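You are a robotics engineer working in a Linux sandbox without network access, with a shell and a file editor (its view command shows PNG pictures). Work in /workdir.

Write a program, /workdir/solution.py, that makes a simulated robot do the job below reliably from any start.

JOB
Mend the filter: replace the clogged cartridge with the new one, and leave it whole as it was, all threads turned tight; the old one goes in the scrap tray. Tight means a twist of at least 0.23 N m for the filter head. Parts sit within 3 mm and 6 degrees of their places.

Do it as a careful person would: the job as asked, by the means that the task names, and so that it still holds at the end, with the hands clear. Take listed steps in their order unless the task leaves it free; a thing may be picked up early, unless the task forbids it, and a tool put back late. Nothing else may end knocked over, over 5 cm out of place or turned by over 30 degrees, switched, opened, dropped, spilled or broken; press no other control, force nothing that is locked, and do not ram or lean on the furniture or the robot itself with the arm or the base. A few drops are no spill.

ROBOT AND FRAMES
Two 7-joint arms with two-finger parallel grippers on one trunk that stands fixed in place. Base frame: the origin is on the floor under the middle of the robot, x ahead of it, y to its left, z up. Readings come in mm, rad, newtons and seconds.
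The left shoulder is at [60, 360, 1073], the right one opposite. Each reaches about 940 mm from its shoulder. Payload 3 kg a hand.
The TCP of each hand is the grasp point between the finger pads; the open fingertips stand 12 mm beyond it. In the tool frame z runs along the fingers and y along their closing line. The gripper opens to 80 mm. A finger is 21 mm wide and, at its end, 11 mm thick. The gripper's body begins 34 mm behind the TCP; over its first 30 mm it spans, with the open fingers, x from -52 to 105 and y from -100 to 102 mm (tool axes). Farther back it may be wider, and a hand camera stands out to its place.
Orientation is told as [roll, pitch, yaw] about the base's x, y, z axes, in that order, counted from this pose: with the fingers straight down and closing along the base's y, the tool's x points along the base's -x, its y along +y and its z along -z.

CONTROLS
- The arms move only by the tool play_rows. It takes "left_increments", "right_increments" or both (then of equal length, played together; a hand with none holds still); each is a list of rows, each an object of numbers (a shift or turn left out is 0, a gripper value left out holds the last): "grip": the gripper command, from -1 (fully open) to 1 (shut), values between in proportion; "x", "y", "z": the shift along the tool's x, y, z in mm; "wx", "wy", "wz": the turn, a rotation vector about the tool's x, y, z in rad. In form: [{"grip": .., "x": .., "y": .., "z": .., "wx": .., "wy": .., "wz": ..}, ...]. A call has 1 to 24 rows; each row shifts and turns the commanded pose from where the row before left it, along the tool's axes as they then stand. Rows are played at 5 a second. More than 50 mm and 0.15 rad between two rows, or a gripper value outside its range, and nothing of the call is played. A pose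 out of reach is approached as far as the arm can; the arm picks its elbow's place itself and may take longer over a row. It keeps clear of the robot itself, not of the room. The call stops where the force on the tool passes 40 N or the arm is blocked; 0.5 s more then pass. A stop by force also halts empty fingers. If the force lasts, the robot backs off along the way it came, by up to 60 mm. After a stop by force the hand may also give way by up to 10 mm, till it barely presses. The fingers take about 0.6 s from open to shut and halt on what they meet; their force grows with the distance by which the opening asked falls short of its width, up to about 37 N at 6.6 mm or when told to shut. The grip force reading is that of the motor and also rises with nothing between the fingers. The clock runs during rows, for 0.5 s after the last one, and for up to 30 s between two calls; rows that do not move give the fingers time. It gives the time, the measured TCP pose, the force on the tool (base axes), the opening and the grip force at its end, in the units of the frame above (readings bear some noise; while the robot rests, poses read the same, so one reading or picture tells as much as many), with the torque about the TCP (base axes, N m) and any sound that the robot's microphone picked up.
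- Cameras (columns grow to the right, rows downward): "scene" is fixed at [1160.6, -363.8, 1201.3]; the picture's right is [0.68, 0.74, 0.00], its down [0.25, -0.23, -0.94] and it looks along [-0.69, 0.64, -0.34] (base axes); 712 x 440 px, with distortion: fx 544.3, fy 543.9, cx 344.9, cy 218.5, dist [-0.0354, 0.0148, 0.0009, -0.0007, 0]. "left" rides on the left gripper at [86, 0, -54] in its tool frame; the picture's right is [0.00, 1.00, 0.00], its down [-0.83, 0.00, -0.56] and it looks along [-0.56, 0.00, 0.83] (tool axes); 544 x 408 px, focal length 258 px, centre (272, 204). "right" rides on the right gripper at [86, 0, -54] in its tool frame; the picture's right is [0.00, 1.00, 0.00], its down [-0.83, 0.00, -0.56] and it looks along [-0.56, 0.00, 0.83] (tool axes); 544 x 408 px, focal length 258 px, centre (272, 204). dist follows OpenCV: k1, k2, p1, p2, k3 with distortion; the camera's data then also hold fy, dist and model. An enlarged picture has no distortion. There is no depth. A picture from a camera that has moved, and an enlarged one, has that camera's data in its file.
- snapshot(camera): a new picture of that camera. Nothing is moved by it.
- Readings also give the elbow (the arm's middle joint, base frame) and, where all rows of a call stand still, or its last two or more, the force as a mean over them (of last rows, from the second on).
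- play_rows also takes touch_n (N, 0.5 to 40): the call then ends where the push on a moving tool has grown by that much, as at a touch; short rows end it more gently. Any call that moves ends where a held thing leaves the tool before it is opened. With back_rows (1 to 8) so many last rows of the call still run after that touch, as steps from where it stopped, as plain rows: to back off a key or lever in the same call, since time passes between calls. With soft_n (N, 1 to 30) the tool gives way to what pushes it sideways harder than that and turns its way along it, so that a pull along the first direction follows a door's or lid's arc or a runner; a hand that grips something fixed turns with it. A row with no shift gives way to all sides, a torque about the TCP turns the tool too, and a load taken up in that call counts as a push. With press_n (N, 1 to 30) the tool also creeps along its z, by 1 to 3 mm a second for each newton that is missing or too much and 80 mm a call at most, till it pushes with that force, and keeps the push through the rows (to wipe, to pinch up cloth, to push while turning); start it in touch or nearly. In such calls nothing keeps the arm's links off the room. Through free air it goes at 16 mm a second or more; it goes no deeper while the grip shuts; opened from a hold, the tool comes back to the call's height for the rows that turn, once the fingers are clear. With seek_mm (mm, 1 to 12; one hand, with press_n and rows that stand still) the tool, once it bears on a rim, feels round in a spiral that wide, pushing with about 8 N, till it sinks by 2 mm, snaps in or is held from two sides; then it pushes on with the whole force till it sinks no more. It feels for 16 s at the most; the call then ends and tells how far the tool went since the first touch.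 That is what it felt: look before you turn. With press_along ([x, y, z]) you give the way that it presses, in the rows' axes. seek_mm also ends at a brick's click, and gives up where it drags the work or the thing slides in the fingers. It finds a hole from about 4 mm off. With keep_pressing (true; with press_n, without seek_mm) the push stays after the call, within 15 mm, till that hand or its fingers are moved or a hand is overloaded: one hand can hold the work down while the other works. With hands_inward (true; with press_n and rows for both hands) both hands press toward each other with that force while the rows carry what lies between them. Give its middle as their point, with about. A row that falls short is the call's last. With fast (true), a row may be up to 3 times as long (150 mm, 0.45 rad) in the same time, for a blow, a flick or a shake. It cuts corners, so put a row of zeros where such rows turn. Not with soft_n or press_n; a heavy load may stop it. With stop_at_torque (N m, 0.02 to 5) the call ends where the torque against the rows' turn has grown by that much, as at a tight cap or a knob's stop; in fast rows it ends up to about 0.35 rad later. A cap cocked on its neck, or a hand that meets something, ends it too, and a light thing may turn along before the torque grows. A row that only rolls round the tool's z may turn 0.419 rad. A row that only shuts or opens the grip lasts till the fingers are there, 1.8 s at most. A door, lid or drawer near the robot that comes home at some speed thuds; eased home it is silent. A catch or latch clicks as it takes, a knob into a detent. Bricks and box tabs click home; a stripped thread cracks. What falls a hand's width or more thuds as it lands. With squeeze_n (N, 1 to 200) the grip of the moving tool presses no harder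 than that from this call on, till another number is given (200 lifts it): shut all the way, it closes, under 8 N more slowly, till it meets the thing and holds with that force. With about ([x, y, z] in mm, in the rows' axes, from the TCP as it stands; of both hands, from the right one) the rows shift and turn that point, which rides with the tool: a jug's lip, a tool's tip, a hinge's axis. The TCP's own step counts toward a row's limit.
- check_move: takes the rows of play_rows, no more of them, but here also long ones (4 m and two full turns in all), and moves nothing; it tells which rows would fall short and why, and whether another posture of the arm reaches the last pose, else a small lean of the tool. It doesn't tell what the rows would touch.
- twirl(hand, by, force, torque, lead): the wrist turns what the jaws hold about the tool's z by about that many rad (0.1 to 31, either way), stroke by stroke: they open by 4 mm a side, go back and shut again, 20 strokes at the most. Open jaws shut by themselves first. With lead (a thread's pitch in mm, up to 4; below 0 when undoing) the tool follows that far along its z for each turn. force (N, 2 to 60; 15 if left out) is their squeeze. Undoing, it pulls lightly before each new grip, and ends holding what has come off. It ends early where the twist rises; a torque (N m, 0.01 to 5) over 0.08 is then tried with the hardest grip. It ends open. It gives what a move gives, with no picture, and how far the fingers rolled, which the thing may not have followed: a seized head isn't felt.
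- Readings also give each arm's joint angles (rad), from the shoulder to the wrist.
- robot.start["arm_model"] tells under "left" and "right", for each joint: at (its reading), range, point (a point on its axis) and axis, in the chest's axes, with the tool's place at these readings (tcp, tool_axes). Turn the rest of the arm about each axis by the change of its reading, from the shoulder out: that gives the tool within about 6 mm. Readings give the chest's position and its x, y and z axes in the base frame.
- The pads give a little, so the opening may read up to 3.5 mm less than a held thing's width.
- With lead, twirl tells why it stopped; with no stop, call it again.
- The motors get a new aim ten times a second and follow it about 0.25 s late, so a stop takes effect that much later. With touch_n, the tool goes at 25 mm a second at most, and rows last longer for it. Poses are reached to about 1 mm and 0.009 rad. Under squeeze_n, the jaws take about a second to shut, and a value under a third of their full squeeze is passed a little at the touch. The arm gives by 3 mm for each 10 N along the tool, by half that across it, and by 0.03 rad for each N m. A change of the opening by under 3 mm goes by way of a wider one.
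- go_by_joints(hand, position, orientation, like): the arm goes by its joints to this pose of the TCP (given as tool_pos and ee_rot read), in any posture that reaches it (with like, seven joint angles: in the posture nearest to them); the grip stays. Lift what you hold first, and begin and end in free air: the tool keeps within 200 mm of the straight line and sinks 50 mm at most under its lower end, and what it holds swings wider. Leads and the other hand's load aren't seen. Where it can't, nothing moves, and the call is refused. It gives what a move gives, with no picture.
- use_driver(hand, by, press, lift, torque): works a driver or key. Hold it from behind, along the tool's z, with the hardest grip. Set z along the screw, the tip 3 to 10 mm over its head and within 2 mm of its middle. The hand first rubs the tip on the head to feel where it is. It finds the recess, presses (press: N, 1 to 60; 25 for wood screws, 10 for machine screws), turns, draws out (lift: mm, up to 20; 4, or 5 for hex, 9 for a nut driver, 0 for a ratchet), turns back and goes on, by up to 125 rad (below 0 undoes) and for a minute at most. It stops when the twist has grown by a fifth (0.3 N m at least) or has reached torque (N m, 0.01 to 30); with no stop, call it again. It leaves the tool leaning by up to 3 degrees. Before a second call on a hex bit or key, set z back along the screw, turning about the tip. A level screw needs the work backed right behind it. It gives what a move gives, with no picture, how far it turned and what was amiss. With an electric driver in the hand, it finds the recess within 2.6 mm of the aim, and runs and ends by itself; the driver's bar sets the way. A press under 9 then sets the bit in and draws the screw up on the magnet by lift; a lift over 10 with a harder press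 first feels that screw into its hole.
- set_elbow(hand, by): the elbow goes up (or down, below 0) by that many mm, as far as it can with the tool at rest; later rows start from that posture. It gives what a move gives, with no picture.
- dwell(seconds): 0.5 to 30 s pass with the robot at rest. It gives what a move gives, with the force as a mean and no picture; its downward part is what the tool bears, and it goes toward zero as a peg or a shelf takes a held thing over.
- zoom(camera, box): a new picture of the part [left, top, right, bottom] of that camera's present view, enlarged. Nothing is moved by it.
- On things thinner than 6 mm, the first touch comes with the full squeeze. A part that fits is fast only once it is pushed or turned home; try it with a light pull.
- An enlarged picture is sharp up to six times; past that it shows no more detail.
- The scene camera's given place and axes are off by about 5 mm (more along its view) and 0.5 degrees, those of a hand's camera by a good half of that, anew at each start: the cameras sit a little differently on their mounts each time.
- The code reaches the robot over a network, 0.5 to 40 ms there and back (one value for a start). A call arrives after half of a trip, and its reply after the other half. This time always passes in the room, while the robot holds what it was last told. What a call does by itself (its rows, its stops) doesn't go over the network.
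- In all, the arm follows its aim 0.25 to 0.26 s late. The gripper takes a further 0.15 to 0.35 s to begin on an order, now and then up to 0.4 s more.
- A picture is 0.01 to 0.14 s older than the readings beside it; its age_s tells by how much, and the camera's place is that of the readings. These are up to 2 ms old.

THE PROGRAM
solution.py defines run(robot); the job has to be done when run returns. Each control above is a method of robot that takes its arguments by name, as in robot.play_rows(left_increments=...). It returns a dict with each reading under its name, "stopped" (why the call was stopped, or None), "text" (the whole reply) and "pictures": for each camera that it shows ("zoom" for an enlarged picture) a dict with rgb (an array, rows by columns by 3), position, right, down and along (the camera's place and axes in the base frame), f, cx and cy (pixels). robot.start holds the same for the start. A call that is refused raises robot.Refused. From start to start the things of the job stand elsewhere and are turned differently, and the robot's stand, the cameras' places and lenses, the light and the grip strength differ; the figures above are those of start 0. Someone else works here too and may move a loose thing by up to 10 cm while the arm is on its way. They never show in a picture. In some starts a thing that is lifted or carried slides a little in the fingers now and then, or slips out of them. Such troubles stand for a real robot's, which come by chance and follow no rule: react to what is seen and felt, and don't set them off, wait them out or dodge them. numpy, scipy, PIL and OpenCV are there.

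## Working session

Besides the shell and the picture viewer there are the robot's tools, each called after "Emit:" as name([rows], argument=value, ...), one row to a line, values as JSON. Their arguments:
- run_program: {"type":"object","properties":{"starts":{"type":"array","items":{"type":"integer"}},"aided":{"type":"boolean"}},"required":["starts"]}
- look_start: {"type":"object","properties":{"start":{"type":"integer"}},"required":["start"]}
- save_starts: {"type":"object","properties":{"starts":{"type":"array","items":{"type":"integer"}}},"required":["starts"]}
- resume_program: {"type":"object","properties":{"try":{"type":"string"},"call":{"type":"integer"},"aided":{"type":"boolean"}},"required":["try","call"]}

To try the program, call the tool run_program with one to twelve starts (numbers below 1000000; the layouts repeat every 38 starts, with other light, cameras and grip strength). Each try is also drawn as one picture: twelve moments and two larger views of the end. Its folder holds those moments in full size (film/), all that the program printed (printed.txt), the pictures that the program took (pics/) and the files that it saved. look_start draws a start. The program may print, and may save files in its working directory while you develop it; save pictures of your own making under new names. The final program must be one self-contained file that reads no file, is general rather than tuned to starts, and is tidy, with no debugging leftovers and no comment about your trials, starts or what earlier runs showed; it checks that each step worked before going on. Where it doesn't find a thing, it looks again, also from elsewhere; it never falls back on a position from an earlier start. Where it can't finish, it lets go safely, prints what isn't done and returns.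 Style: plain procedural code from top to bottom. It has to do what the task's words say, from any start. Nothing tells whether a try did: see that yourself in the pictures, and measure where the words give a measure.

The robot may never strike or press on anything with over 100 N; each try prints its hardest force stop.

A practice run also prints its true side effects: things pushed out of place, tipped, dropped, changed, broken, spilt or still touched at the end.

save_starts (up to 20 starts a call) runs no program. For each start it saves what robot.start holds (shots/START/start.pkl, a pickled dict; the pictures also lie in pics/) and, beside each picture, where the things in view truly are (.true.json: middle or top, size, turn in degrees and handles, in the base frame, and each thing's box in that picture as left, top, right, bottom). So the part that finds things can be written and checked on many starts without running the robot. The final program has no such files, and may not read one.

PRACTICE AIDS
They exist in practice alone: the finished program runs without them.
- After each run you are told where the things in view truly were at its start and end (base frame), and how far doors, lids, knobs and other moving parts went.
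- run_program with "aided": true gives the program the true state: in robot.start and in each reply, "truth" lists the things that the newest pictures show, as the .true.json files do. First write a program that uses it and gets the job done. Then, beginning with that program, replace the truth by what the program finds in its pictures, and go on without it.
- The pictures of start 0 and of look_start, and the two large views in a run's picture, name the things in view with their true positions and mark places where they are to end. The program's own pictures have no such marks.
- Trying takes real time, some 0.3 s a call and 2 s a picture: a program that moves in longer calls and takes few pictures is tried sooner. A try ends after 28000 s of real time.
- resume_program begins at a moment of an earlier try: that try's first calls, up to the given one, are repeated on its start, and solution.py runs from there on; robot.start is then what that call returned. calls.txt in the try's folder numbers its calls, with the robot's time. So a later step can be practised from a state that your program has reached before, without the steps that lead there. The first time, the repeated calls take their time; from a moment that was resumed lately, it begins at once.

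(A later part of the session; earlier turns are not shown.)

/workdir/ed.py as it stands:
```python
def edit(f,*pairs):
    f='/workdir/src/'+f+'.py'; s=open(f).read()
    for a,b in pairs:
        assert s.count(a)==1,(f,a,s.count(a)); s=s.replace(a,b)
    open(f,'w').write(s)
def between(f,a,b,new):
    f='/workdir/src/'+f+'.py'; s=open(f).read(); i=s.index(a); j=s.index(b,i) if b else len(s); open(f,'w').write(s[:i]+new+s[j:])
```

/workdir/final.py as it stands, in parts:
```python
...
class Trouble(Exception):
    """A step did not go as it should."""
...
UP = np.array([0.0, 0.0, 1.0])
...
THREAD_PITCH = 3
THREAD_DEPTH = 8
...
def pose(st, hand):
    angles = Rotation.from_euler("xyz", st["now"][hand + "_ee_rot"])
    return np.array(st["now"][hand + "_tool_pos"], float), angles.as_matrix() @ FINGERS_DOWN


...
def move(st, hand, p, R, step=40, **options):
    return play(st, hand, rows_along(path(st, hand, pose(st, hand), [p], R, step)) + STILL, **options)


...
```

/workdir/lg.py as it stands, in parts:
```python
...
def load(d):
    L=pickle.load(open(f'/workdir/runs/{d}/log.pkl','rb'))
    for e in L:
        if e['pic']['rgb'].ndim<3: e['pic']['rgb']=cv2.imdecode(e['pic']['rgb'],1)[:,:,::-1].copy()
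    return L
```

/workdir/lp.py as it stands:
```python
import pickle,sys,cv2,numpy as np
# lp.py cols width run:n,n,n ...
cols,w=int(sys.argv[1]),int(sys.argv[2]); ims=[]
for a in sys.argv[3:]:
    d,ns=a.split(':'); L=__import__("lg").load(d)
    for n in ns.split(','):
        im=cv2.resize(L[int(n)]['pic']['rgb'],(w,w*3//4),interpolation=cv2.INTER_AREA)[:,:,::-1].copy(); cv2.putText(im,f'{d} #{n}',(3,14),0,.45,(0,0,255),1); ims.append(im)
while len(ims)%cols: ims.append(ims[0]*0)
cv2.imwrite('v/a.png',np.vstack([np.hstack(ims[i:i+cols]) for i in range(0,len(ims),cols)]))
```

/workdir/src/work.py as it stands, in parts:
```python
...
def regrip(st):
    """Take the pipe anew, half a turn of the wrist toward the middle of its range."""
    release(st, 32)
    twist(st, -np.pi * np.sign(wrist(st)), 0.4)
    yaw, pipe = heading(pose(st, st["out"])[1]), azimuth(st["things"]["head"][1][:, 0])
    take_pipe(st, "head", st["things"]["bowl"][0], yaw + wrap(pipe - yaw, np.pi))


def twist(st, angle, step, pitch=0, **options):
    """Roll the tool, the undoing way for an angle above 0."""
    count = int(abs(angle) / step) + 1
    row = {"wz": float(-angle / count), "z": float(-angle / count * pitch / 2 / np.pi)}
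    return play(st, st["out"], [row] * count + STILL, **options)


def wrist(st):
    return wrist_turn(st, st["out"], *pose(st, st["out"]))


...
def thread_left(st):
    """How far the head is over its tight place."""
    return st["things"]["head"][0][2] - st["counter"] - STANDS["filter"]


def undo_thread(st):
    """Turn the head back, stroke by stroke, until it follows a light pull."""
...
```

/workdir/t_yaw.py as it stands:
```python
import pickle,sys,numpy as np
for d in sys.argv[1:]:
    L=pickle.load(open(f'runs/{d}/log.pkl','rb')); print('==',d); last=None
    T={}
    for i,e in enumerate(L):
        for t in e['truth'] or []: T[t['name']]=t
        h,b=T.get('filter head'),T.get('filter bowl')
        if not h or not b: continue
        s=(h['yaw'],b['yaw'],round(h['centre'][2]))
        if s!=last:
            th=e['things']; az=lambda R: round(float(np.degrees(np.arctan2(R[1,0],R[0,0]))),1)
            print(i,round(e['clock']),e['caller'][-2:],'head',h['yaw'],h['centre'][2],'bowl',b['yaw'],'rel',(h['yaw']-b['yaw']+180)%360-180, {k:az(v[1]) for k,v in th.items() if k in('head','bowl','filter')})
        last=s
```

```bash
cd /workdir; sed -n '/undo_thread [lr]/,/clamp head/p' runs/033_start80/out.txt | grep -v "locate.*\(tray\|new\|old\|bowl\) \[" | cut -c1-250; echo; sed -n '/undo_thread [lr]/,/clamp head/p' runs/033_start110/out.txt | cut -c1-250
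```

```text
 301.7  undo_thread r [528.3 -91.  928.8] yaw 2.86 lean 0.00 w 23.8 turned 113 
 307.7  route to [666.1 -26.6 837.9] n 21 z [120, 120, 93, 17, 17, 17, 17] 
 312.2  AT r [607.4 -95.7 931.1] yaw 2.75 lean 0.01 w 0.0 #29 bowl [528.0, -92.0, 819.0] y-130.0 t0 | new [577.0, 282.0, 830.0] y-142.0 t0 | head [727.0, -52.0, 807.0] y-119.0 t131 | tray [554.0, 86.0, 792.0] y108.0 t0 | old [528.0, -92.0, 835.0] y-1
 312.2  let_go 
 318.3  look_over 
 331.1   locate #[31] head NOT FOUND [0.0] 
 334.5   locate #[31, 32] head [715.5 -43.7 791.2] err [ 3.   0.2 -1.3] dyaw -0.2 tilt 131/131 [0.0, 0.19, 0.21, 0.21, 0.2, 0.19, 0.1, 0.13, 0.11, 0.12, 0.13, 0.14, 0.11, 0.61, 0.61, 0.51, 0.57, 0.43, 0.18, 0.22, 0.16, 0.13] [4s]
 354.2  shift head out_of_the_way
 370.2   locate #[37] head [711.  -43.  792.4] err [-1.5  1.  -0.1] dyaw 0.2 tilt 131/131 [0.51, 0.51, 0.49, 0.51, 0.24, 0.14, 0.19] 
 384.1   seize head r [736.9 -56.2 821.8] yaw -0.50 lean 0.79 w 57.9 dz 0.4 
 384.1   route to [700.5 -43.8 805.9] n 34 z [32, 30, 28, 26, 24, 21, 19, 17, 14, 12, 10, 13] 
 393.5   slide #40 head [713.2 -59.9 855. ] err [-0.8  0.6  1.2] dyaw 0.2 tilt 26/26 True True [ 1.  -0.2 -0.1] [0.1 0.4 0.2] 
 400.2   release r [701.3 -42.5 808.6] yaw 2.25 lean 1.06 w 57.9 ['head [714.  -58.6 844.5]']
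 404.2   locate #[41] head [704.3 -45.6 835.7] err [ 1.3 -0.6 -0.3] dyaw -0.4 tilt 0/0 [0.38, 0.69, 0.69, 0.57, 0.69, 0.28, 0.23] 
 404.2  shift old in_the_tray
 426.5   seize old r [528.8 -91.6 874.5] yaw 0.78 lean 0.01 w 40.8 dz 0.8 
 426.5   route to [553.1  87.1 873.5] n 31 z [98, 98, 21, 12, 12, 12, 12, 12, 46, 46, 46] 
 430.5   !! shift Trouble('a part slipped out of the fingers')
 430.5  AT r [527.8 -92.6 936.5] yaw 0.78 lean 0.01 w 0.0 #45 bowl [529.0, -93.0, 819.0] y-130.0 t0 | new [577.0, 282.0, 830.0] y-142.0 t0 | head [703.0, -45.0, 814.0] y41.0 t0 | tray [557.0, 87.0, 792.0] y108.0 t0 | old [529.0, -93.0, 835.0] y-120.0
 430.5  let_go 
 434.4  look_over 
 436.3   locate #[47] head [703.2 -45.6 835.7] err [ 0.2 -0.6 -0.3] dyaw -1.8 tilt 0/0 [0.81] 
 450.6  shift old in_the_tray
 470.6   seize old r [528.8 -91.5 873.4] yaw 0.79 lean 0.00 w 40.6 dz -0.3 
 470.6   route to [555.1  86.9 872.4] n 31 z [98, 98, 22, 12, 12, 12, 12, 12, 46, 46, 46] 
 484.1   slide #55 old [554.1  87.4 870.6] err [ 0.1  0.4 -0.4] tilt 3/0 True True [-0.1  0.6  7.4] [ 0.2  3.  -0. ] SLID
 492.3   release r [554.2  83.5 880.9] yaw 0.68 lean 0.05 w 40.7 ['old [555.6  85.7 834.8]']
 496.4  shift new in_the_bowl
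 520.5   seize new l [577.  281.2 867.7] yaw -0.39 lean 0.00 w 40.6 dz -1.0 
 520.5   route to [527.6 -93.6 872.7] n 37 z [12, 12, 12, 12, 12, 12, 12, 12, 12, 12, 12, 97, 97] [4s]
 534.9   slide #60 new [526.2 -94.4 930.6] err [ 1.2 -0.4 -1.4] tilt 0/1 True True [ 0.9 -0.1 -0.6] [0.1 1.4 0. ] 
 545.7   release l [528.9 -93.1 872.3] yaw -0.39 lean 0.01 w 40.6 ['new [528.9 -93.1 834.3]']
 549.8  shift head on_the_bowl
 561.8   locate #[62] head [703.8 -46.  835.7] err [ 0.8 -1.  -0.3] dyaw -1.1 tilt 0/0 [0.85] 
 571.8   seize head r [702.8 -46.8 838. ] yaw 0.69 lean 0.00 w 23.9 dz 0.0 
 571.8   route to [527.7 -94.8 911. ] n 15 z [-55, -55, -55, 46, 46] 
 579.7   slide #65 head [530.3 -92.7 955.4] err [0.2 0.3 0.4] dyaw 0.1 tilt 0/0 True True [-0.5  0.7 -0.1] [ 0.3 -1.9 -1. ] 
 585.3   release r [527.2 -96.2 911. ] yaw 0.82 lean 0.00 w 23.9 ['head [528.1 -95.2 908.7]']
 589.6   locate #[66] head [527.3 -96.1 908.7] err [-0.7 -1.1 -0.3] dyaw -0.2 tilt 0/0 [0.84] 
 589.6  clamp head

 252.6  undo_thread r [732.3 -69.6 928.6] yaw 2.75 lean 0.00 w 23.9 turned 46 
 259.1  route to [ 815.8 -330.6  838. ] n 25 z [120, 120, 93, 40, 40, 40, 40, 40, 17] [3s]
 264.0  AT r [752.9 -70.  957.1] yaw 2.75 lean 0.00 w 0.0 #21 bowl [732.0, -71.0, 819.0] y-68.0 t0 | new [767.0, 33.0, 830.0] y87.0 t0 | head [732.0, -71.0, 887.0] y-17.0 t0 | tray [810.0, -215.0, 792.0] y0.0 t0 | old [731.0, -72.0, 835.0] y-68.0 t0
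 264.0  let_go 
 270.2  look_over 
 283.6   locate #[23] head NOT FOUND [0.0] 
 287.1   locate #[23, 24] head [731.4 -72.2 909.2] err [-0.8 -1.2  0.2] dyaw -0.2 tilt 0/0 [0.0, 0.19, 0.23, 0.23, 0.19, 0.19, 0.13, 0.87, 0.87, 0.87, 0.21, 0.21, 0.87, 0.24, 0.3, 0.3, 0.2, 0.28, 0.27, 0.27, 0.21, 0.12] [5s]
 295.5   locate #[25] tray [ 807.6 -216.1  792.2] err [-2.4 -1.1  0.2] dyaw -0.4 tilt 0/0 [0.99] 
 302.6   locate #[26] new [767.   33.8 829.7] err [-0.   0.8 -0.3] tilt 0/0 [1.0] 
 302.6  clamp head
 349.3  undo_thread r [731.  -72.2 928.7] yaw 2.75 lean 0.01 w 24.3 turned -134 
 355.9  route to [ 815.5 -330.   838. ] n 35 z [119, 119, 92, 16, 40, 40, 40, 40, 40, 40, 40, 17] [3s]
 369.5  slide #31 head [ 815.7 -329.9  851.6] err [0.7 2.1 1.6] dyaw -0.3 tilt 0/5 True True [-2.1 -0.   0.2] [0.3 3.1 1. ] 
 372.7  release r [ 816.5 -330.3  842. ] yaw -1.20 lean 0.00 w 24.2 ['head [ 816.5 -330.3  839.7]']
 376.9  locate #[32] head [ 814.5 -331.6  835.7] err [-0.5  0.4 -0.3] dyaw -0.4 tilt 0/0 [0.8] 
 376.9  shift old in_the_tray
 394.8   locate #[33] old [734.6 -72.2 834.7] err [ 0.6 -0.2 -0.3] tilt 0/0 [1.0] 
 409.5   seize old r [734.4 -71.9 874.4] yaw 0.39 lean 0.00 w 40.7 dz 0.7 
 409.5   route to [ 807.5 -216.2  873.4] n 17 z [98, 98, 12, 46, 46, 46] 
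 418.6   !! shift Trouble('a part slipped out of the fingers')
 418.6  AT r [ 805.5 -166.7  918.9] yaw 0.41 lean 0.00 w 0.3 #36 bowl [735.0, -72.0, 819.0] y90.0 t0 | new [767.0, 33.0, 830.0] y87.0 t0 | head [815.0, -332.0, 814.0] y-69.0 t0 | tray [810.0, -215.0, 792.0] y0.0 t0 | old [803.0, -119.0, 830.0] y147.0
 418.6  let_go 
 423.1  look_over 
 425.1   locate #[38] head [ 814.4 -331.9  835.7] err [-0.6  0.1 -0.3] dyaw -1.7 tilt 0/0 [0.83] 
 426.8   locate #[39] tray [ 807.2 -216.4  792.2] err [-2.8 -1.4  0.2] dyaw -0.5 tilt 0/0 [0.97] 
 433.8   locate #[40] new [767.1  33.9 829.7] err [ 0.1  0.9 -0.3] tilt 0/0 [1.0] 
 441.0   locate #[41] bowl [733.1 -72.6 818.7] err [-1.9 -0.6 -0.3] tilt 0/0 [0.9] 
 443.0   locate #[42] old NOT FOUND [0.0] 
 446.5   locate #[42, 43] old [ 803.  -118.6  829.6] err [ 0.   0.4 -0.4] tilt 0/0 [0.0, 1.0, 0.28, 0.27, 0.28, 0.28, 0.27, 0.27, 0.33, 0.24, 0.33, 0.36, 0.35, 0.33] [3s]
 446.5  shift old in_the_tray
 456.1   locate #[44] old [ 802.9 -119.3  829.7] err [-0.1 -0.3 -0.3] tilt 0/0 [1.0] 
 467.0   seize old r [ 802.8 -119.1  868.7] yaw 0.39 lean 0.00 w 41.0 dz -0.0 
 467.0   route to [ 807.2 -216.4  872.7] n 8 z [46, 46, 46] 
 471.1   slide #47 old [ 807.5 -217.7  880. ] err [-0.5 -0.7  0. ] tilt 0/0 True True [-0.5  0.4  0.6] [-0.2  0.6  0.2] 
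 471.1   locate #[47] tray [ 807.4 -216.3  792.2] err [-2.6 -1.3  0.2] dyaw -0.6 tilt 0/0 [0.71] 
 478.0   release r [ 807.3 -216.6  872.7] yaw 0.40 lean 0.00 w 41.0 ['old [ 807.2 -216.5  833.7]']
 482.2   locate #[48] old [ 807.9 -216.3  833.7] err [ 0.9 -0.3 -0.3] tilt 0/0 [1.0] 
 482.2  shift new in_the_bowl
 489.3   locate #[49] new [767.4  32.8 829.7] err [ 0.4 -0.2 -0.3] tilt 0/0 [1.0] 
 502.8   seize new r [767.5  33.2 869.6] yaw 0.40 lean 0.24 w 41.2 dz 0.9 
 502.8   route to [733.4 -72.5 874.6] n 14 z [12, 12, 12, 98, 98] 
 509.1   slide #52 new [732.7 -71.6 932.7] err [ 0.7  0.4 -0.3] tilt 0/0 True True [ 0.2 -0.7 -0.6] [ 0.1  1.4 -0.1] 
 509.1   locate #[52] bowl [732.6 -72.8 818.7] err [-2.4 -0.8 -0.3] tilt 0/0 [0.63] 
 518.9   release r [733.  -73.2 874.5] yaw 0.40 lean 0.24 w 41.2 ['new [732.8 -73.3 834.6]']
 523.1   locate #[53] new [732.9 -73.  834.7] err [ 0.9  0.  -0.3] tilt 0/0 [1.0] 
 523.1   locate #[53] bowl [730.7 -74.  818.7] err [-2.3 -1.  -0.3] tilt 0/0 [0.72] 
 523.1  shift head on_the_bowl
 531.7   locate #[54] head [ 815.2 -332.   835.7] err [ 0.2 -0.  -0.3] dyaw -0.4 tilt 0/0 [0.84] 
 542.1   seize head r [ 816.4 -332.1  838.2] yaw 1.93 lean 0.00 w 24.0 dz 0.2 
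 542.1   route to [730.9 -74.5 911. ] n 25 z [-55, 46, 46, 46, 46, -32, 47, 47, 47] [3s]
 555.3   slide #57 head [727.7 -71.5 954.8] err [-0.1  1.7 -0.2] dyaw 0.1 tilt 2/0 True True [-2.7 -0.3 -0. ] [-0.   1.8  0.2] SLID
 555.3   locate #[57] bowl [732.8 -74.4 818.7] err [-0.2 -1.4 -0.3] tilt 0/0 [0.48] 
 560.6   release r [734.1 -77.7 915.2] yaw 1.89 lean 0.03 w 24.0 ['head [733.4 -74.6 913. ]']
 564.6   locate #[58] head [732.5 -71.3 907. ] err [-0.4  2.5 -2. ] dyaw 0.3 tilt 1/0 [0.68] 
 564.6  clamp head
```

```bash
cd /workdir && grep -B12 -A14 '!!\|AT ' runs/033_start87/out.txt | cut -c1-250
```

```text
  58.0   locate #[8] filter [845.1 234.7 901.4] err [ 1.2 -0.3  0.4] dyaw -0.1 tilt 0/0 [0.83] 
  67.8   seize filter l [845.  234.2 905.7] yaw -0.92 lean 0.25 w 23.9 dz 2.0 
  67.8   route to [ 733.9 -100.3  903.7] n 28 z [17, 17, 40, 40, 40, 40, 40, 17, 17, 17] 
  77.1   slide #11 filter [732.5 -99.7 919.5] err [ 0.6 -0.8  2.5] dyaw 0.1 tilt 0/0 True True [-0.9  0.1  0.8] [-0.3  0.4 -0.4] 
  81.8   release l [ 734.3 -100.8  905.5] yaw -0.93 lean 0.25 w 23.9 ['filter [ 734.1 -100.5  903.2]']
  86.0   locate #[12] filter [ 734.2 -100.6  901.4] err [ 0.2 -0.6  0.4] dyaw 0.6 tilt 0/0 [0.8] 
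 101.8  calibrate right counter 780.4 mount [0.1 0.9 5.4] [0. 0. 0.] [733.8 -99.6 901.4] err [-0.2  0.4  0.4] dyaw -0.1 tilt 0/0 [0.91, 0.9] [5s]
 101.8  clamp filter
 126.9   locate #[16] filter [ 734.2 -100.6  901.4] err [ 0.2 -0.6  0.4] dyaw -0.8 tilt 0/0 [0.76] 
 137.2   locate #[18] filter [ 734.  -101.   901.4] err [-0.   0.   0.4] dyaw -0.1 tilt 0/0 [0.82] 
 146.5  clamp l [ 731.1 -100.6  824.9] yaw 0.01 lean 1.43 w 55.0 elbows 466 
 146.5  undo_thread 
 248.1   !! seize Trouble("the filter head isn't felt where it was seen")
 248.1  AT r [ 733.4 -100.8  911.4] yaw -0.42 lean 0.01 w 39.4 #19 bowl [734.0, -101.0, 820.0] y-53.0 t0 | new [907.0, 47.0, 830.0] y56.0 t0 | head [734.0, -101.0, 886.0] y156.0 t0 | tray [759.0, 67.0, 792.0] y-178.0 t0
 248.1  let_go 
 259.5  look_over 
 271.4   locate #[21] head [ 734.  -100.   907.7] err [-0.1  1.   0.8] dyaw -0.3 tilt 0/0 [0.7] 
 278.3   locate #[22] tray [759.4  67.4 792.9] err [0.4 0.4 0.9] dyaw -0.1 tilt 0/0 [1.0] 
 279.7   locate #[23] new [910.4  46.5 830.4] err [ 3.4 -0.5  0.4] tilt 0/0 [1.0] 
 279.7  clamp head
 296.9   locate #[24] head [ 735.  -101.8  910.2] err [ 1.  -0.8  3.2] dyaw 0.1 tilt 0/0 [0.91] 
 307.6   locate #[26] head [ 734.7 -102.7  908.8] err [ 0.8 -0.7  1.8] dyaw 0.3 tilt 0/0 [0.87] 
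 317.1  clamp l [ 731.7 -101.3  824.6] yaw -0.00 lean 1.44 w 55.1 elbows 472 
 317.1  undo_thread 
 339.3  undo_thread r [ 735.  -101.3  927.4] yaw 2.72 lean 0.01 w 23.9 turned 29 
 345.9  route to [ 796.8 -190.2  838.7] n 14 z [119, 119, 92, 16, 17] 
 353.4  slide #28 head [ 796.8 -189.4  853.4] err [-2.2 -0.4  2.4] dyaw 0.1 tilt 0/7 True True [-0.1 -0.   0.9] [0.1 1.5 0. ] 
 358.7  release r [ 796.3 -190.9  844. ] yaw 2.21 lean 0.01 w 23.9 ['head [ 796.2 -190.7  841.7]']
 362.9  locate #[29] head [ 799.9 -187.9  836.4] err [-0.1  0.1  0.4] dyaw -0.5 tilt 0/0 [0.87] 
 362.9  shift old in_the_tray
 380.5   locate #[30] old [ 733.1 -100.4  835.4] err [-0.9  0.6  0.4] tilt 0/0 [1.0] 
 391.7   seize old r [ 733.9 -100.4  874.7] yaw 0.40 lean 0.26 w 40.8 dz 0.3 
 391.7   route to [760.2  67.5 873.7] n 19 z [99, 99, 13, 13, 46, 46, 46] 
 401.7   slide #33 old [759.7  67.3 879.9] err [-0.3  0.3 21.9] tilt 0/1 <<<< False True [6.2 1.  4.6] [-1.3 10.   0.6] 
 401.7   locate #[33] tray [756.5  65.7 792.9] err [-2.5 -1.3  0.9] dyaw -0.3 tilt 0/0 [0.55] 
 406.9   !! shift Trouble('something is in the way of the clogged cartridge')
 406.9  AT r [757.5  66.  900.9] yaw 0.54 lean 0.26 w 39.9 #34 bowl [733.0, -100.0, 819.0] y-53.0 t0 | new [907.0, 47.0, 830.0] y56.0 t0 | head [800.0, -188.0, 814.0] y-52.0 t0 | tray [759.0, 67.0, 792.0] y-178.0 t0 | old [757.0, 66.0, 840.0] y-49.0 
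 406.9  let_go 
 406.9   route to [787.5 -39.9 869.7] n 12 z [50, 50, 50, 50] 
 412.2   slide #37 old [786.7 -36.1 855.8] err [-6.3 -2.1 23.8] tilt 4/8 <<<< True True [-0.9  1.4 -2.6] [-2.9  2.6  0.8] SLID
 422.6  look_over 
 424.5   locate #[38] head [ 799.5 -187.2  836.4] err [-0.5  0.8  0.4] dyaw -0.6 tilt 0/0 [0.82] 
 431.4   locate #[39] tray [759.2  67.8 792.9] err [0.2 0.8 0.9] dyaw -0.1 tilt 0/0 [1.0] 
 432.8   locate #[40] new [909.5  46.8 830.4] err [ 2.5 -0.2  0.4] tilt 0/0 [1.0] 
 439.8   locate #[41] bowl [ 732.6 -100.   819.4] err [-0.4 -0.   0.4] tilt 0/0 [0.84] 
 441.4   locate #[42] old [801.7 -39.5 830.4] err [-0.3 -0.5  0.4] tilt 0/0 [1.0] 
 441.4  shift old in_the_tray
 446.8   locate #[43] old [800.9 -39.1 830.4] err [-1.1 -0.1  0.4] tilt 0/0 [1.0] 
 456.5   seize old r [801.6 -39.3 868.8] yaw 0.40 lean 0.25 w 40.8 dz -0.6 
 456.5   route to [759.7  68.  872.8] n 10 z [13, 46, 46, 46] 
 460.9   slide #46 old [759.3  67.1 880.4] err [-0.7  0.1  0.4] tilt 0/0 True True [ 0.1 -0.3 -0. ] [-0.2  1.3  0.3] 
```

```bash
cd /workdir && python3 t_yaw.py 033_start110 | sed -n 1,14p; python3 - <<'EOF'
import pickle
L=pickle.load(open('/workdir/runs/033_start80/log.pkl','rb')); last=None
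for i,e in enumerate(L):
    for t in e['truth']:
        if t['name']=='scrap tray' and t['centre']!=last: print(i,e['clock'],e['caller'],t['centre'],t['yaw']); last=t['centre']
EOF
awk '$1>315 && $1<372' runs/033_start110/verbose.txt | cut -c1-330; python3 lp.py 3 520 033_start110:29,30,31
```

```text
== 033_start110
0 11 ['calibrate', 'look_from'] head -68.0 879.0 bowl -68.0 rel 0.0 {'filter': 0.0}
12 79 ['shift', 'put'] head -68.0 895.0 bowl -68.0 rel 0.0 {'filter': -67.8}
13 87 ['shift', 'put'] head -68.0 879.0 bowl -68.0 rel 0.0 {'filter': -67.7}
20 259 ['unscrew', 'put'] head -22.0 904.0 bowl -68.0 rel 46.0 {'head': -22.3, 'bowl': -68.7}
21 264 ['run', 'advance'] head -17.0 887.0 bowl -68.0 rel 51.0 {'head': -22.3, 'bowl': -68.7}
30 356 ['unscrew', 'put'] head 158.0 903.0 bowl 90.0 rel 68.0 {'head': 157.8, 'bowl': -68.7}
31 370 ['unscrew', 'put'] head -68.0 828.0 bowl 90.0 rel -158.0 {'head': -68.3, 'bowl': -68.7}
32 377 ['unscrew', 'put'] head -69.0 814.0 bowl 90.0 rel -159.0 {'head': -68.8, 'bowl': -68.7}
56 542 ['shift', 'put'] head -70.0 814.0 bowl 90.0 rel -160.0 {'head': -69.5, 'bowl': -68.7}
57 555 ['shift', 'put'] head -72.0 933.0 bowl 90.0 rel -162.0 {'head': -71.7, 'bowl': -68.7}
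58 565 ['shift', 'put'] head -72.0 887.0 bowl 90.0 rel -162.0 {'head': -71.9, 'bowl': -68.7}
62 786 ['shift', 'hover'] head -68.0 879.0 bowl 90.0 rel -158.0 {'filter': -68.8}
65 799 ['shift', 'put'] head -68.0 896.0 bowl 89.0 rel -157.0 {'filter': -68.3}
0 10.5 ['survey', 'calibrate', 'look_from'] [554.0, 86.0, 792.0] 108.0
41 404.2 ['advance', 'shift', 'put'] [557.0, 87.0, 792.0] 108.0
316.6 left 9 {'x': 19.13, 'y': -151.76, 'z': 226.72}  | l [632.2, -70.0, 848.1] -0.021 F[0.43, -0.49, -0.05] M[0.0, -0.03, -0.02] w79.4 e[ 202.  114. 1229.] q7 -3.468 | r [676.3, -96.1, 1069.7] 1.185 F[-0.38, -0.22, -0.28] M[0.02, -0.01, 0.0] w80.2 e[ 258. -328. 1332.] q7 -0.637 
319.8 right 13 {'x': -54.32, 'y': -5.43, 'z': 92.54, 'wz': 1.48}  | l [632.1, -70.0, 848.2] -0.019 F[0.35, -0.26, 0.29] M[-0.01, -0.03, 0.03] w79.4 e[ 202.  114. 1229.] q7 -3.468 | r [731.1, -72.2, 977.2] -0.298 F[0.44, 0.31, 0.17] M[0.01, -0.03, 0.01] w80.2 e[ 310. -284. 1272.] q7 0.798 
321.6 left 4 {'x': 18.81, 'y': -1.83, 'z': 42.14}  | l [670.5, -72.0, 823.3] -0.019 F[0.0, -0.58, -0.36] M[-0.01, 0.02, -0.02] w79.4 e[ 227.  108. 1199.] q7 -3.473 | r [731.2, -72.1, 977.3] -0.297 F[0.11, 0.09, -0.08] M[0.03, 0.0, -0.03] w80.2 e[ 310. -284. 1272.] q7 0.798 
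322.8 left 3 {'x': -0.49, 'y': 0.31, 'z': 0.65}  | l [671.6, -72.0, 824.4] -0.002 F[0.0, -0.08, -0.2] M[0.01, 0.02, -0.03] w79.4 e[ 229.  111. 1195.] q7 -3.466 | r [731.1, -72.2, 977.3] -0.297 F[0.04, -0.03, -0.14] M[0.0, 0.01, 0.0] w80.2 e[ 310. -284. 1272.] q7 0.798 
323.9 left 3 {'x': 0.75, 'y': 0.31, 'z': -0.29}  | l [671.7, -71.9, 823.3] -0.004 F[0.14, 0.31, 0.19] M[0.0, 0.0, 0.0] w79.4 e[ 228.  108. 1200.] q7 -3.466 | r [731.1, -72.2, 977.3] -0.297 F[-0.08, 0.23, -0.12] M[-0.01, 0.03, -0.01] w80.2 e[ 310. -284. 1272.] q7 0.798 
327.3 left 14 {'x': -8.43, 'y': 0.34, 'z': 55.88} {'touch_n': 8} | l [728.3, -71.9, 824.3] 0.019 F[0.18, 0.19, -0.12] M[0.0, 0.0, -0.05] w79.4 e[ 260.  118. 1164.] q7 -3.519 | r [731.1, -72.2, 977.3] -0.297 F[-0.14, -0.19, -0.13] M[0.0, -0.02, 0.03] w80.2 e[ 310. -284. 1272.] q7 0.798 
328.4 left 3 {'x': 0.61, 'y': 0.21, 'z': -0.01}  | l [728.4, -72.0, 823.4] 0.019 F[0.02, 0.29, -0.21] M[-0.01, 0.01, -0.01] w79.4 e[ 258.  118. 1166.] q7 -3.519 | r [731.1, -72.2, 977.3] -0.297 F[-0.08, 0.11, -0.2] M[0.0, 0.0, -0.02] w80.2 e[ 310. -284. 1272.] q7 0.798 
330.2 left 1 {'grip': 1.0}  | l [728.4, -72.1, 823.4] -0.023 F[-0.08, -0.12, 0.09] M[0.0, 0.0, -0.01] w54.6 e[ 258.  118. 1166.] q7 -3.533 | r [731.1, -72.2, 977.3] -0.297 F[-0.21, 0.12, -0.13] M[-0.03, -0.03, 0.01] w80.2 e[ 310. -284. 1272.] q7 0.798 
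331.8 right 1 {}  | l [728.4, -72.1, 823.4] -0.023 F[0.01, -0.1, -0.11] M[-0.02, 0.0, 0.04] w54.6 e[ 258.  118. 1166.] q7 -3.533 | r [731.1, -72.2, 977.2] -0.297 F[-0.09, -0.1, -0.16] M[-0.03, 0.03, -0.01] w39.9 e[ 310. -284. 1272.] q7 0.798 
333.1 right 4 {'x': -0.2, 'y': 0.19, 'z': 25.85, 'wz': 0.01}  | l [728.4, -72.1, 823.4] -0.023 F[0.24, 0.06, 0.51] M[0.01, 0.04, 0.0] w54.6 e[ 258.  118. 1166.] q7 -3.533 | r [731.4, -72.5, 951.3] -0.306 F[-0.09, 0.35, -0.09] M[0.0, -0.02, 0.01] w39.9 e[ 316. -283. 1262.] q7 0.808 
335.2 right 8 {'x': 0.18, 'y': 0.39, 'z': 29.95} {'touch_n': 6} | l [728.4, -72.1, 823.4] -0.023 F[-0.08, 0.01, -0.01] M[0.0, 0.02, 0.02] w54.6 e[ 258.  118. 1166.] q7 -3.533 | r [731.5, -71.4, 921.4] -0.313 F[-0.07, -0.13, -0.04] M[0.01, 0.03, -0.01] w39.9 e[ 321. -281. 1253.] q7 0.82 
336.4 right 3 {'x': -0.02, 'y': -0.73, 'z': 0.05, 'wz': -0.01}  | l [728.4, -72.1, 823.4] -0.023 F[-0.14, -0.05, -0.34] M[-0.03, 0.04, -0.02] w54.6 e[ 258.  118. 1166.] q7 -3.533 | r [731.5, -71.4, 921.5] -0.313 F[-0.14, 0.06, -0.1] M[0.0, -0.01, 0.0] w39.9 e[ 321. -281. 1253.] q7 0.82 
337.5 right 3 {'x': -0.02, 'y': -0.73, 'z': 0.15, 'wz': -0.01}  | l [728.4, -72.1, 823.4] -0.023 F[-0.17, -0.24, 0.14] M[0.01, -0.01, -0.01] w54.6 e[ 258.  118. 1166.] q7 -3.533 | r [731.1, -72.6, 921.4] -0.304 F[0.1, -0.13, -0.07] M[-0.01, -0.04, 0.01] w39.9 e[ 322. -281. 1255.] q7 0.81 
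339.7 right 12 {'x': -0.04, 'y': 0.52, 'z': 19.05} {'touch_n': 4} | l [728.4, -72.1, 823.4] -0.023 F[0.3, 0.5, 2.1] M[0.02, -0.03, 0.0] w54.6 e[ 258.  118. 1166.] q7 -3.533 | r [731.3, -72.4, 910.9] -0.304 F[0.3, -1.2, 0.5] M[0.04, 0.04, 0.0] w39.9 e[ 322. -279. 1248.] q7 0.812 stopped in row 8 (right hand): the force on the too
340.9 right 1 {'grip': 1.0}  | l [728.3, -72.3, 823.4] -0.028 F[-0.12, -0.5, 0.24] M[0.0, -0.03, -0.02] w54.6 e[ 258.  118. 1166.] q7 -3.534 | r [731.3, -72.1, 911.0] -0.304 F[0.37, 0.61, 0.31] M[-0.02, 0.03, 0.02] w24.4 e[ 322. -279. 1248.] q7 0.812 
346.2 right 24 {'z': -1.46, 'wz': -3.06}  | l [727.7, -70.8, 823.0] 0.0 F[-2.57, 2.29, 0.2] M[-0.14, -0.05, 0.75] w54.6 e[ 259.  118. 1162.] q7 -3.552 | r [732.2, -72.6, 912.6] 2.735 F[2.45, -1.36, 0.05] M[-0.02, -0.02, -0.78] w28.9 e[ 347. -337. 1227.] q7 -2.025 
349.3 right 13 {'x': 0.07, 'y': 0.1, 'z': -15.0} {'touch_n': 7} | l [728.3, -71.6, 822.9] -0.04 F[-0.17, -0.25, 0.31] M[-0.01, 0.01, 0.0] w54.6 e[ 258.  116. 1164.] q7 -3.533 | r [731.0, -72.2, 928.7] 2.754 F[-0.21, -0.12, -1.62] M[0.0, 0.0, -0.03] w24.3 e[ 346. -336. 1232.] q7 -2.049 
350.5 left 1 {'grip': -1.0}  | l [728.4, -71.6, 823.0] -0.038 F[0.15, 0.19, -0.73] M[0.01, -0.03, -0.01] w79.5 e[ 258.  116. 1164.] q7 -3.533 | r [731.0, -72.2, 928.7] 2.754 F[0.21, 0.03, -1.35] M[-0.02, -0.02, -0.01] w24.3 e[ 346. -336. 1232.] q7 -2.049 
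352.4 left 7 {'x': 9.86, 'y': 0.34, 'z': -72.2}  | l [656.0, -71.6, 823.8] -0.04 F[-0.39, -0.1, 0.2] M[-0.01, 0.01, 0.03] w79.5 e[ 217.  106. 1204.] q7 -3.457 | r [731.2, -72.1, 928.3] 2.754 F[0.27, -0.15, -1.05] M[0.01, -0.09, 0.01] w24.3 e[ 345. -341. 1230.] q7 -2.049 
353.5 left 3 {'x': -26.18, 'y': 0.24, 'z': -29.29}  | l [630.8, -72.3, 853.8] -0.041 F[-0.69, 0.19, 0.34] M[-0.02, 0.0, 0.02] w79.5 e[ 200.  112. 1232.] q7 -3.477 | r [731.2, -72.2, 928.3] 2.754 F[0.64, 0.15, -1.48] M[-0.01, 0.02, 0.0] w24.0 e[ 345. -341. 1230.] q7 -2.049 
355.9 left 9 {'x': -14.45, 'y': 152.78, 'z': -224.73, 'wz': -0.01}  | l [410.0, 79.8, 899.3] 0.037 F[-0.5, 0.44, 0.7] M[-0.02, 0.03, -0.01] w79.5 e[ 108.  224. 1365.] q7 -3.307 | r [731.2, -72.1, 928.4] 2.754 F[0.1, -0.1, -0.9] M[0.02, -0.02, -0.01] w24.0 e[ 345. -341. 1230.] q7 -2.049 
369.5 right 47 {'x': 174.7, 'y': -134.55, 'z': 73.56, 'wz': 3.95}  | l [409.8, 79.6, 899.4] 0.035 F[0.14, 0.11, 0.31] M[0.01, 0.02, 0.0] w79.5 e[ 108.  224. 1365.] q7 -3.307 | r [815.7, -329.9, 853.9] -1.192 F[0.0, 0.11, -1.2] M[-0.01, 0.0, 0.0] w24.2 e[ 360. -355. 1200.] q7 1.267 
370.9 right 3 {'x': -0.02, 'y': -0.2, 'wz': 0.01}  | l [409.7, 79.6, 899.4] 0.037 F[0.04, -0.27, 0.01] M[0.0, 0.01, 0.04] w79.5 e[ 108.  224. 1365.] q7 -3.307 | r [815.8, -330.0, 853.7] -1.201 F[-0.15, 0.03, -1.28] M[0.01, 0.01, -0.01] w24.2 e[ 360. -355. 1200.] q7 1.274 
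```

View /workdir/v/a.png

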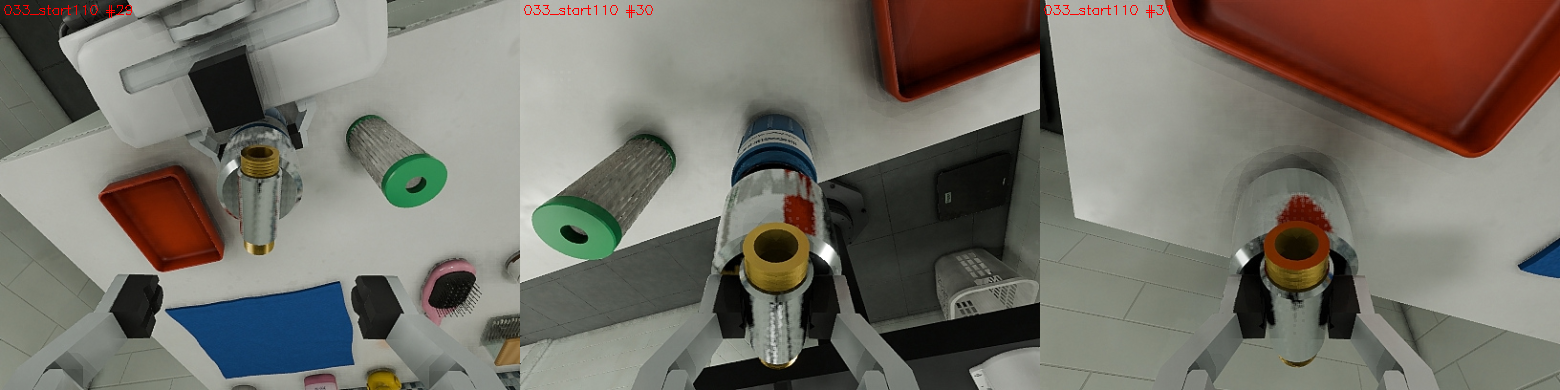

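```bash
cd /workdir && python3 - <<'EOF'
from ed import *
between('work','def undo_thread(st):','def set_head_straight','''def undo_thread(st):
    """Turn the head back, stroke by stroke, until it follows a light pull."""
    hand = st["out"]
    for _ in range(13):
        if thread_left(st) > THREAD_DEPTH - 2:
            p, R = pose(st, hand)
            if not move(st, hand, p + 15 * UP, R, 1.5, touch_n=7):
                return
            move(st, hand, p, R, 3)
        if wrist(st) > 0.7:
            regrip(st)
        twist(st, np.pi / 2 - wrist(st), 0.14, THREAD_PITCH)
    raise Trouble("the head doesn't come off")


''')
EOF
awk '$1>354 && $1<405' runs/033_start80/verbose.txt | cut -c1-260; echo; awk '$1>205 && $1<249' runs/033_start87/verbose.txt | sed 's/e\[[^]]*\] q7 [-0-9.]*//g' | cut -c1-300
```

```text
354.2 right 3 {'x': 0.37, 'y': 3.54, 'z': -2.6, 'wz': -0.01}  | r [529.1, -90.7, 995.9] 0.524 F[0.12, -0.07, 0.32] M[0.0, 0.01, -0.02] w79.7 e[  68. -143. 1315.] q7 -0.543 
366.5 right 16 {'x': -162.79, 'y': 33.46, 'z': 82.01, 'wz': 0.93}  | r [722.1, -48.9, 975.8] -0.515 F[0.41, 0.16, 0.24] M[-0.02, 0.0, 0.0] w79.7 e[ 138.  -43. 1113.] q7 0.651 
370.2 right 16 {'x': 47.68, 'y': 1.38, 'z': 45.79} {'touch_n': 8} | r [722.7, -45.8, 909.0] -0.506 F[0.13, -0.1, 0.09] M[-0.01, -0.02, -0.02] w79.7 e[ 143.  -44. 1083.] q7 0.686 
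372.3 right 1 {'grip': -1.0}  | r [722.7, -45.8, 909.1] -0.506 F[-0.16, 0.06, -0.35] M[0.01, 0.04, -0.02] w79.7 e[ 143.  -44. 1083.] q7 0.686 
374.0 right 6 {'x': 21.91, 'y': -3.21, 'z': 45.64}  | r [734.2, -56.4, 861.0] -0.506 F[0.17, -0.05, -0.52] M[0.01, -0.02, -0.03] w79.7 e[ 158.  -53. 1072.] q7 0.723 
376.1 right 8 {'x': 19.73, 'y': 0.49, 'z': 22.11} {'touch_n': 6} | r [736.0, -56.6, 832.4] -0.506 F[-0.13, -0.23, -0.36] M[0.0, -0.01, 0.01] w79.7 e[ 171.  -53. 1066.] q7 0.773 
377.2 right 3 {'x': 0.58, 'y': -0.2, 'z': 0.8}  | r [737.1, -57.0, 831.6] -0.506 F[0.07, -0.28, 0.09] M[-0.01, -0.03, 0.0] w79.7 e[ 174.  -51. 1069.] q7 0.775 
378.3 right 3 {'x': 0.83, 'y': -0.39, 'z': -0.58}  | r [735.4, -57.0, 830.7] -0.504 F[0.06, 0.26, 0.47] M[0.01, -0.01, 0.02] w79.7 e[ 171.  -52. 1068.] q7 0.761 
379.4 right 3 {'x': -0.86, 'y': 0.44, 'z': -0.16}  | r [736.7, -57.4, 831.7] -0.499 F[0.09, -0.1, -0.05] M[0.02, -0.01, 0.04] w79.7 e[ 173.  -51. 1066.] q7 0.766 
380.6 right 3 {'x': 0.79, 'y': 0.16, 'z': -0.4}  | r [735.4, -56.7, 830.6] -0.508 F[-0.05, 0.06, 0.09] M[0.01, -0.03, 0.0] w79.7 e[ 168.  -54. 1062.] q7 0.78 
382.5 right 7 {'x': 6.09, 'y': 0.18, 'z': 6.9} {'touch_n': 4} | r [736.8, -56.3, 821.6] -0.513 F[-0.02, 0.3, 0.22] M[0.02, 0.0, -0.03] w79.7 e[ 173.  -55. 1062.] q7 0.785 
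384.1 right 1 {'grip': 1.0}  | r [736.9, -56.2, 821.8] -0.506 F[0.02, 0.27, -0.31] M[0.01, 0.0, -0.05] w57.9 e[ 175.  -55. 1061.] q7 0.773 
393.5 right 38 {'x': 0.96, 'y': 25.18, 'z': -3.81, 'wz': -2.35}  | r [700.4, -43.7, 819.2] 2.241 F[-0.06, 0.04, -1.51] M[-0.03, -0.02, -0.02] w57.9 e[ 184.  -57. 1101.] q7 -1.344 
394.9 right 3 {'x': 0.08, 'y': 0.01, 'z': 0.14}  | r [701.2, -43.6, 819.7] 2.25 F[0.15, 0.25, -1.05] M[0.03, 0.0, 0.01] w57.9 e[ 184.  -57. 1101.] q7 -1.347 
396.0 right 3 {'x': -0.57, 'y': 0.7, 'z': 0.02}  | r [700.1, -44.4, 818.9] 2.234 F[0.14, 0.21, -1.25] M[0.0, 0.02, -0.03] w57.9 e[ 183.  -59. 1102.] q7 -1.339 
397.1 right 3 {'x': 0.16, 'y': -0.66, 'z': -0.32}  | r [700.1, -44.4, 818.9] 2.234 F[0.05, -0.08, -1.51] M[0.0, -0.06, 0.02] w57.9 e[ 183.  -59. 1102.] q7 -1.339 
398.2 right 3 {'x': 0.16, 'y': -0.66, 'z': -0.32}  | r [700.3, -43.6, 818.6] 2.253 F[-0.05, -0.43, -1.37] M[0.01, 0.04, -0.01] w57.9 e[ 179.  -62. 1100.] q7 -1.344 
400.2 right 10 {'x': -19.62, 'y': -0.05, 'z': 11.41, 'wz': 0.01} {'touch_n': 4} | r [701.3, -42.5, 808.6] 2.241 F[-0.5, 0.3, -1.1] M[0.02, 0.0, 0.0] w57.9 e[ 187.  -62. 1093.] q7 -1.33 stopped in row 8 (right hand): the force on the tool changed by as much as 
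401.3 right 1 {'grip': -1.0}  | r [700.7, -43.4, 807.8] 2.241 F[-0.1, -0.28, -0.19] M[0.0, -0.01, -0.01] w79.9 e[ 187.  -62. 1093.] q7 -1.328 
403.5 right 8 {'x': 38.0, 'y': -0.15, 'z': -65.0}  | r [676.6, -12.9, 872.3] 2.241 F[-0.15, -0.32, 0.21] M[0.01, 0.04, -0.01] w79.9 e[ 158.  -54. 1131.] q7 -1.368 
404.2 right 1 {'grip': -1.0}  | r [676.6, -12.9, 872.3] 2.241 F[-0.03, -0.1, 0.14] M[-0.03, 0.05, -0.04] w79.9 e[ 158.  -54. 1131.] q7 -1.368 

205.8 right 3 {'x': 0.19, 'y': 0.35, 'z': -0.7}  | l [731.4, -100.6, 824.6] -0.014 F[0.03, 0.13, 0.15] M[-0.1, -0.06, -0.01] w55.2  | r [734.4, -99.9, 917.8] -0.412 F[0.03, -0.03, -0.09] M[0.01, 0.01, 0.0] w39.8  
206.9 right 3 {'x': 0.15, 'y': -0.72, 'z': 0.3, 'wz': 0.01}  | l [731.4, -100.6, 824.6] -0.012 F[0.16, -0.35, 0.25] M[-0.06, -0.07, 0.01] w55.2  | r [733.6, -100.6, 917.7] -0.421 F[-0.06, -0.16, 0.13] M[0.0, 0.0, -0.03] w39.8  
209.0 right 12 {'x': -0.35, 'y': 0.19, 'z': 19.2} {'touch_n': 4} | l [731.4, -100.6, 824.6] -0.014 F[0.2, 0.1, -0.3] M[-0.02, 0.03, -0.03] w55.2  | r [733.6, -99.9, 907.4] -0.421 F[0.3, 0.3, 0.9] M[-0.04, 0.01, 0.03] w39.8  stopped in row 8 (right hand): the force on the tool changed by as much as w
210.2 right 1 {'grip': 1.0}  | l [731.4, -100.5, 824.6] -0.007 F[-0.03, 0.06, 0.27] M[-0.07, -0.02, 0.02] w55.2  | r [733.6, -100.1, 907.5] -0.421 F[0.0, -0.22, 0.38] M[-0.03, -0.01, -0.01] w23.9  
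216.2 right 25 {'z': -1.5, 'wz': -3.14}  | l [731.4, -100.6, 824.6] -0.014 F[-0.42, 0.66, 0.36] M[-0.07, -0.05, -0.05] w55.2  | r [734.2, -100.9, 908.7] 2.717 F[0.2, 0.1, -0.05] M[0.03, 0.01, 0.03] w23.9  
217.3 right 1 {}  | l [731.3, -100.6, 824.6] -0.012 F[-0.22, 0.6, -0.11] M[-0.06, -0.06, 0.01] w55.2  | r [734.2, -100.9, 908.7] 2.717 F[-0.17, -0.3, 0.15] M[0.01, 0.02, 0.0] w39.9  
218.9 right 5 {'x': 0.03, 'z': -32.0}  | l [731.3, -100.6, 824.6] -0.012 F[0.06, 0.3, -0.02] M[-0.03, -0.06, 0.01] w55.2  | r [733.6, -100.6, 941.8] 2.717 F[0.13, -0.21, 0.08] M[-0.03, 0.01, -0.02] w39.9  
221.4 right 10 {'wz': 3.14}  | l [731.4, -100.6, 824.6] -0.011 F[0.05, 0.14, 0.28] M[-0.09, -0.03, 0.0] w55.2  | r [733.1, -100.5, 941.8] -0.421 F[-0.11, -0.17, -0.21] M[0.03, 0.03, 0.01] w39.9  
222.7 right 4 {'x': -0.83, 'y': 0.32, 'z': 23.1}  | l [731.4, -100.6, 824.6] -0.009 F[0.22, -0.21, 0.3] M[-0.09, -0.05, -0.03] w55.2  | r [734.6, -99.9, 918.7] -0.427 F[-0.05, 0.05, -0.25] M[-0.01, -0.02, -0.01] w39.9  
223.9 right 3 {'x': 0.33, 'y': -0.81}  | l [731.4, -100.6, 824.6] -0.01 F[-0.07, -0.45, -0.1] M[-0.08, -0.04, 0.0] w55.2  | r [734.1, -100.7, 918.8] -0.427 F[0.0, 0.13, 0.21] M[0.01, -0.02, 0.0] w39.9  
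226.1 right 12 {'x': 0.18, 'y': 0.11, 'z': 19.1} {'touch_n': 4} | l [731.4, -100.6, 824.6] -0.011 F[-0.5, -0.3, 0.2] M[-0.08, -0.02, 0.02] w55.2  | r [734.1, -101.1, 908.5] -0.422 F[0.4, 0.1, 1.1] M[0.06, 0.02, -0.02] w39.9  stopped in row 8 (right hand): the force on the tool changed by as much as 
227.2 right 1 {'grip': 1.0}  | l [731.3, -100.7, 824.6] -0.014 F[-0.25, 0.14, 0.12] M[-0.04, -0.05, 0.01] w55.2  | r [734.2, -101.0, 908.6] -0.422 F[0.06, 0.15, 0.45] M[0.02, 0.03, 0.01] w23.8  
233.2 right 25 {'z': -1.5, 'wz': -3.14}  | l [731.7, -100.7, 824.6] 0.002 F[0.72, -0.28, 0.55] M[-0.06, -0.01, 0.04] w55.1  | r [733.6, -100.6, 910.0] 2.717 F[-0.89, 0.03, -2.87] M[0.09, 0.1, 0.01] w23.8  
236.0 right 13 {'x': 0.03, 'y': -0.04, 'z': -15.0} {'touch_n': 7} | l [731.0, -100.5, 825.3] 0.004 F[0.2, 0.3, -1.8] M[-0.05, 0.0, 0.0] w55.1  | r [734.6, -101.0, 920.6] 2.718 F[0.5, -0.5, -1.4] M[-0.01, -0.02, 0.02] w23.7  stopped in row 11 (right hand): the force on the tool changed by as much as 
237.7 right 6 {'x': -1.13, 'y': 0.07, 'z': 10.59}  | l [730.7, -100.6, 824.6] 0.014 F[-0.73, 0.74, -5.93] M[-0.14, -0.26, 0.08] w55.1  | r [734.4, -101.0, 919.5] 2.718 F[-1.05, -3.3, 14.92] M[-0.23, 0.2, -0.03] w23.7  
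238.9 right 1 {}  | l [731.6, -101.1, 825.7] -0.007 F[0.04, 0.25, -5.63] M[0.03, 0.05, -0.03] w55.1  | r [733.4, -100.2, 910.7] 2.717 F[-0.65, -1.34, 6.75] M[0.01, -0.01, 0.08] w39.4  
240.4 right 5 {'x': -0.03, 'y': -0.03, 'z': -32.0}  | l [731.3, -101.0, 825.4] -0.006 F[0.3, -0.18, -2.66] M[0.03, 0.03, 0.05] w55.1  | r [732.5, -100.3, 943.1] 2.716 F[-0.15, -0.04, 0.2] M[0.0, -0.02, -0.01] w39.4  
242.9 right 10 {'wz': 3.14}  | l [731.3, -100.9, 825.4] -0.006 F[-0.03, -0.04, -2.87] M[0.02, -0.01, -0.03] w55.1  | r [732.8, -100.1, 942.3] -0.426 F[0.01, 0.05, -0.14] M[0.04, 0.06, -0.02] w39.4  
244.1 right 3 {'x': -1.27, 'y': 0.09, 'z': 12.79}  | l [731.4, -100.8, 825.4] -0.006 F[0.14, -0.08, -2.93] M[-0.01, 0.01, -0.01] w55.1  | r [734.7, -100.6, 929.9] -0.424 F[0.15, 0.37, -0.1] M[0.05, 0.0, -0.01] w39.4  
245.2 right 3 {'x': 0.71, 'y': -0.21, 'z': 0.4}  | l [731.3, -100.9, 825.4] -0.006 F[-0.21, 0.07, -2.89] M[-0.01, 0.01, -0.01] w55.1  | r [733.9, -100.1, 929.9] -0.424 F[-0.33, -0.03, -0.19] M[-0.04, 0.0, 0.0] w39.4  
248.1 right 12 {'x': -0.2, 'y': -0.31, 'z': 19.4} {'touch_n': 4} | l [731.4, -100.9, 825.4] -0.006 F[-0.05, 0.04, -3.26] M[0.03, 0.03, 0.01] w55.1  | r [733.4, -100.8, 911.4] -0.424 F[-0.2, -0.07, 0.21] M[0.02, 0.0, 0.01] w39.4  
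```

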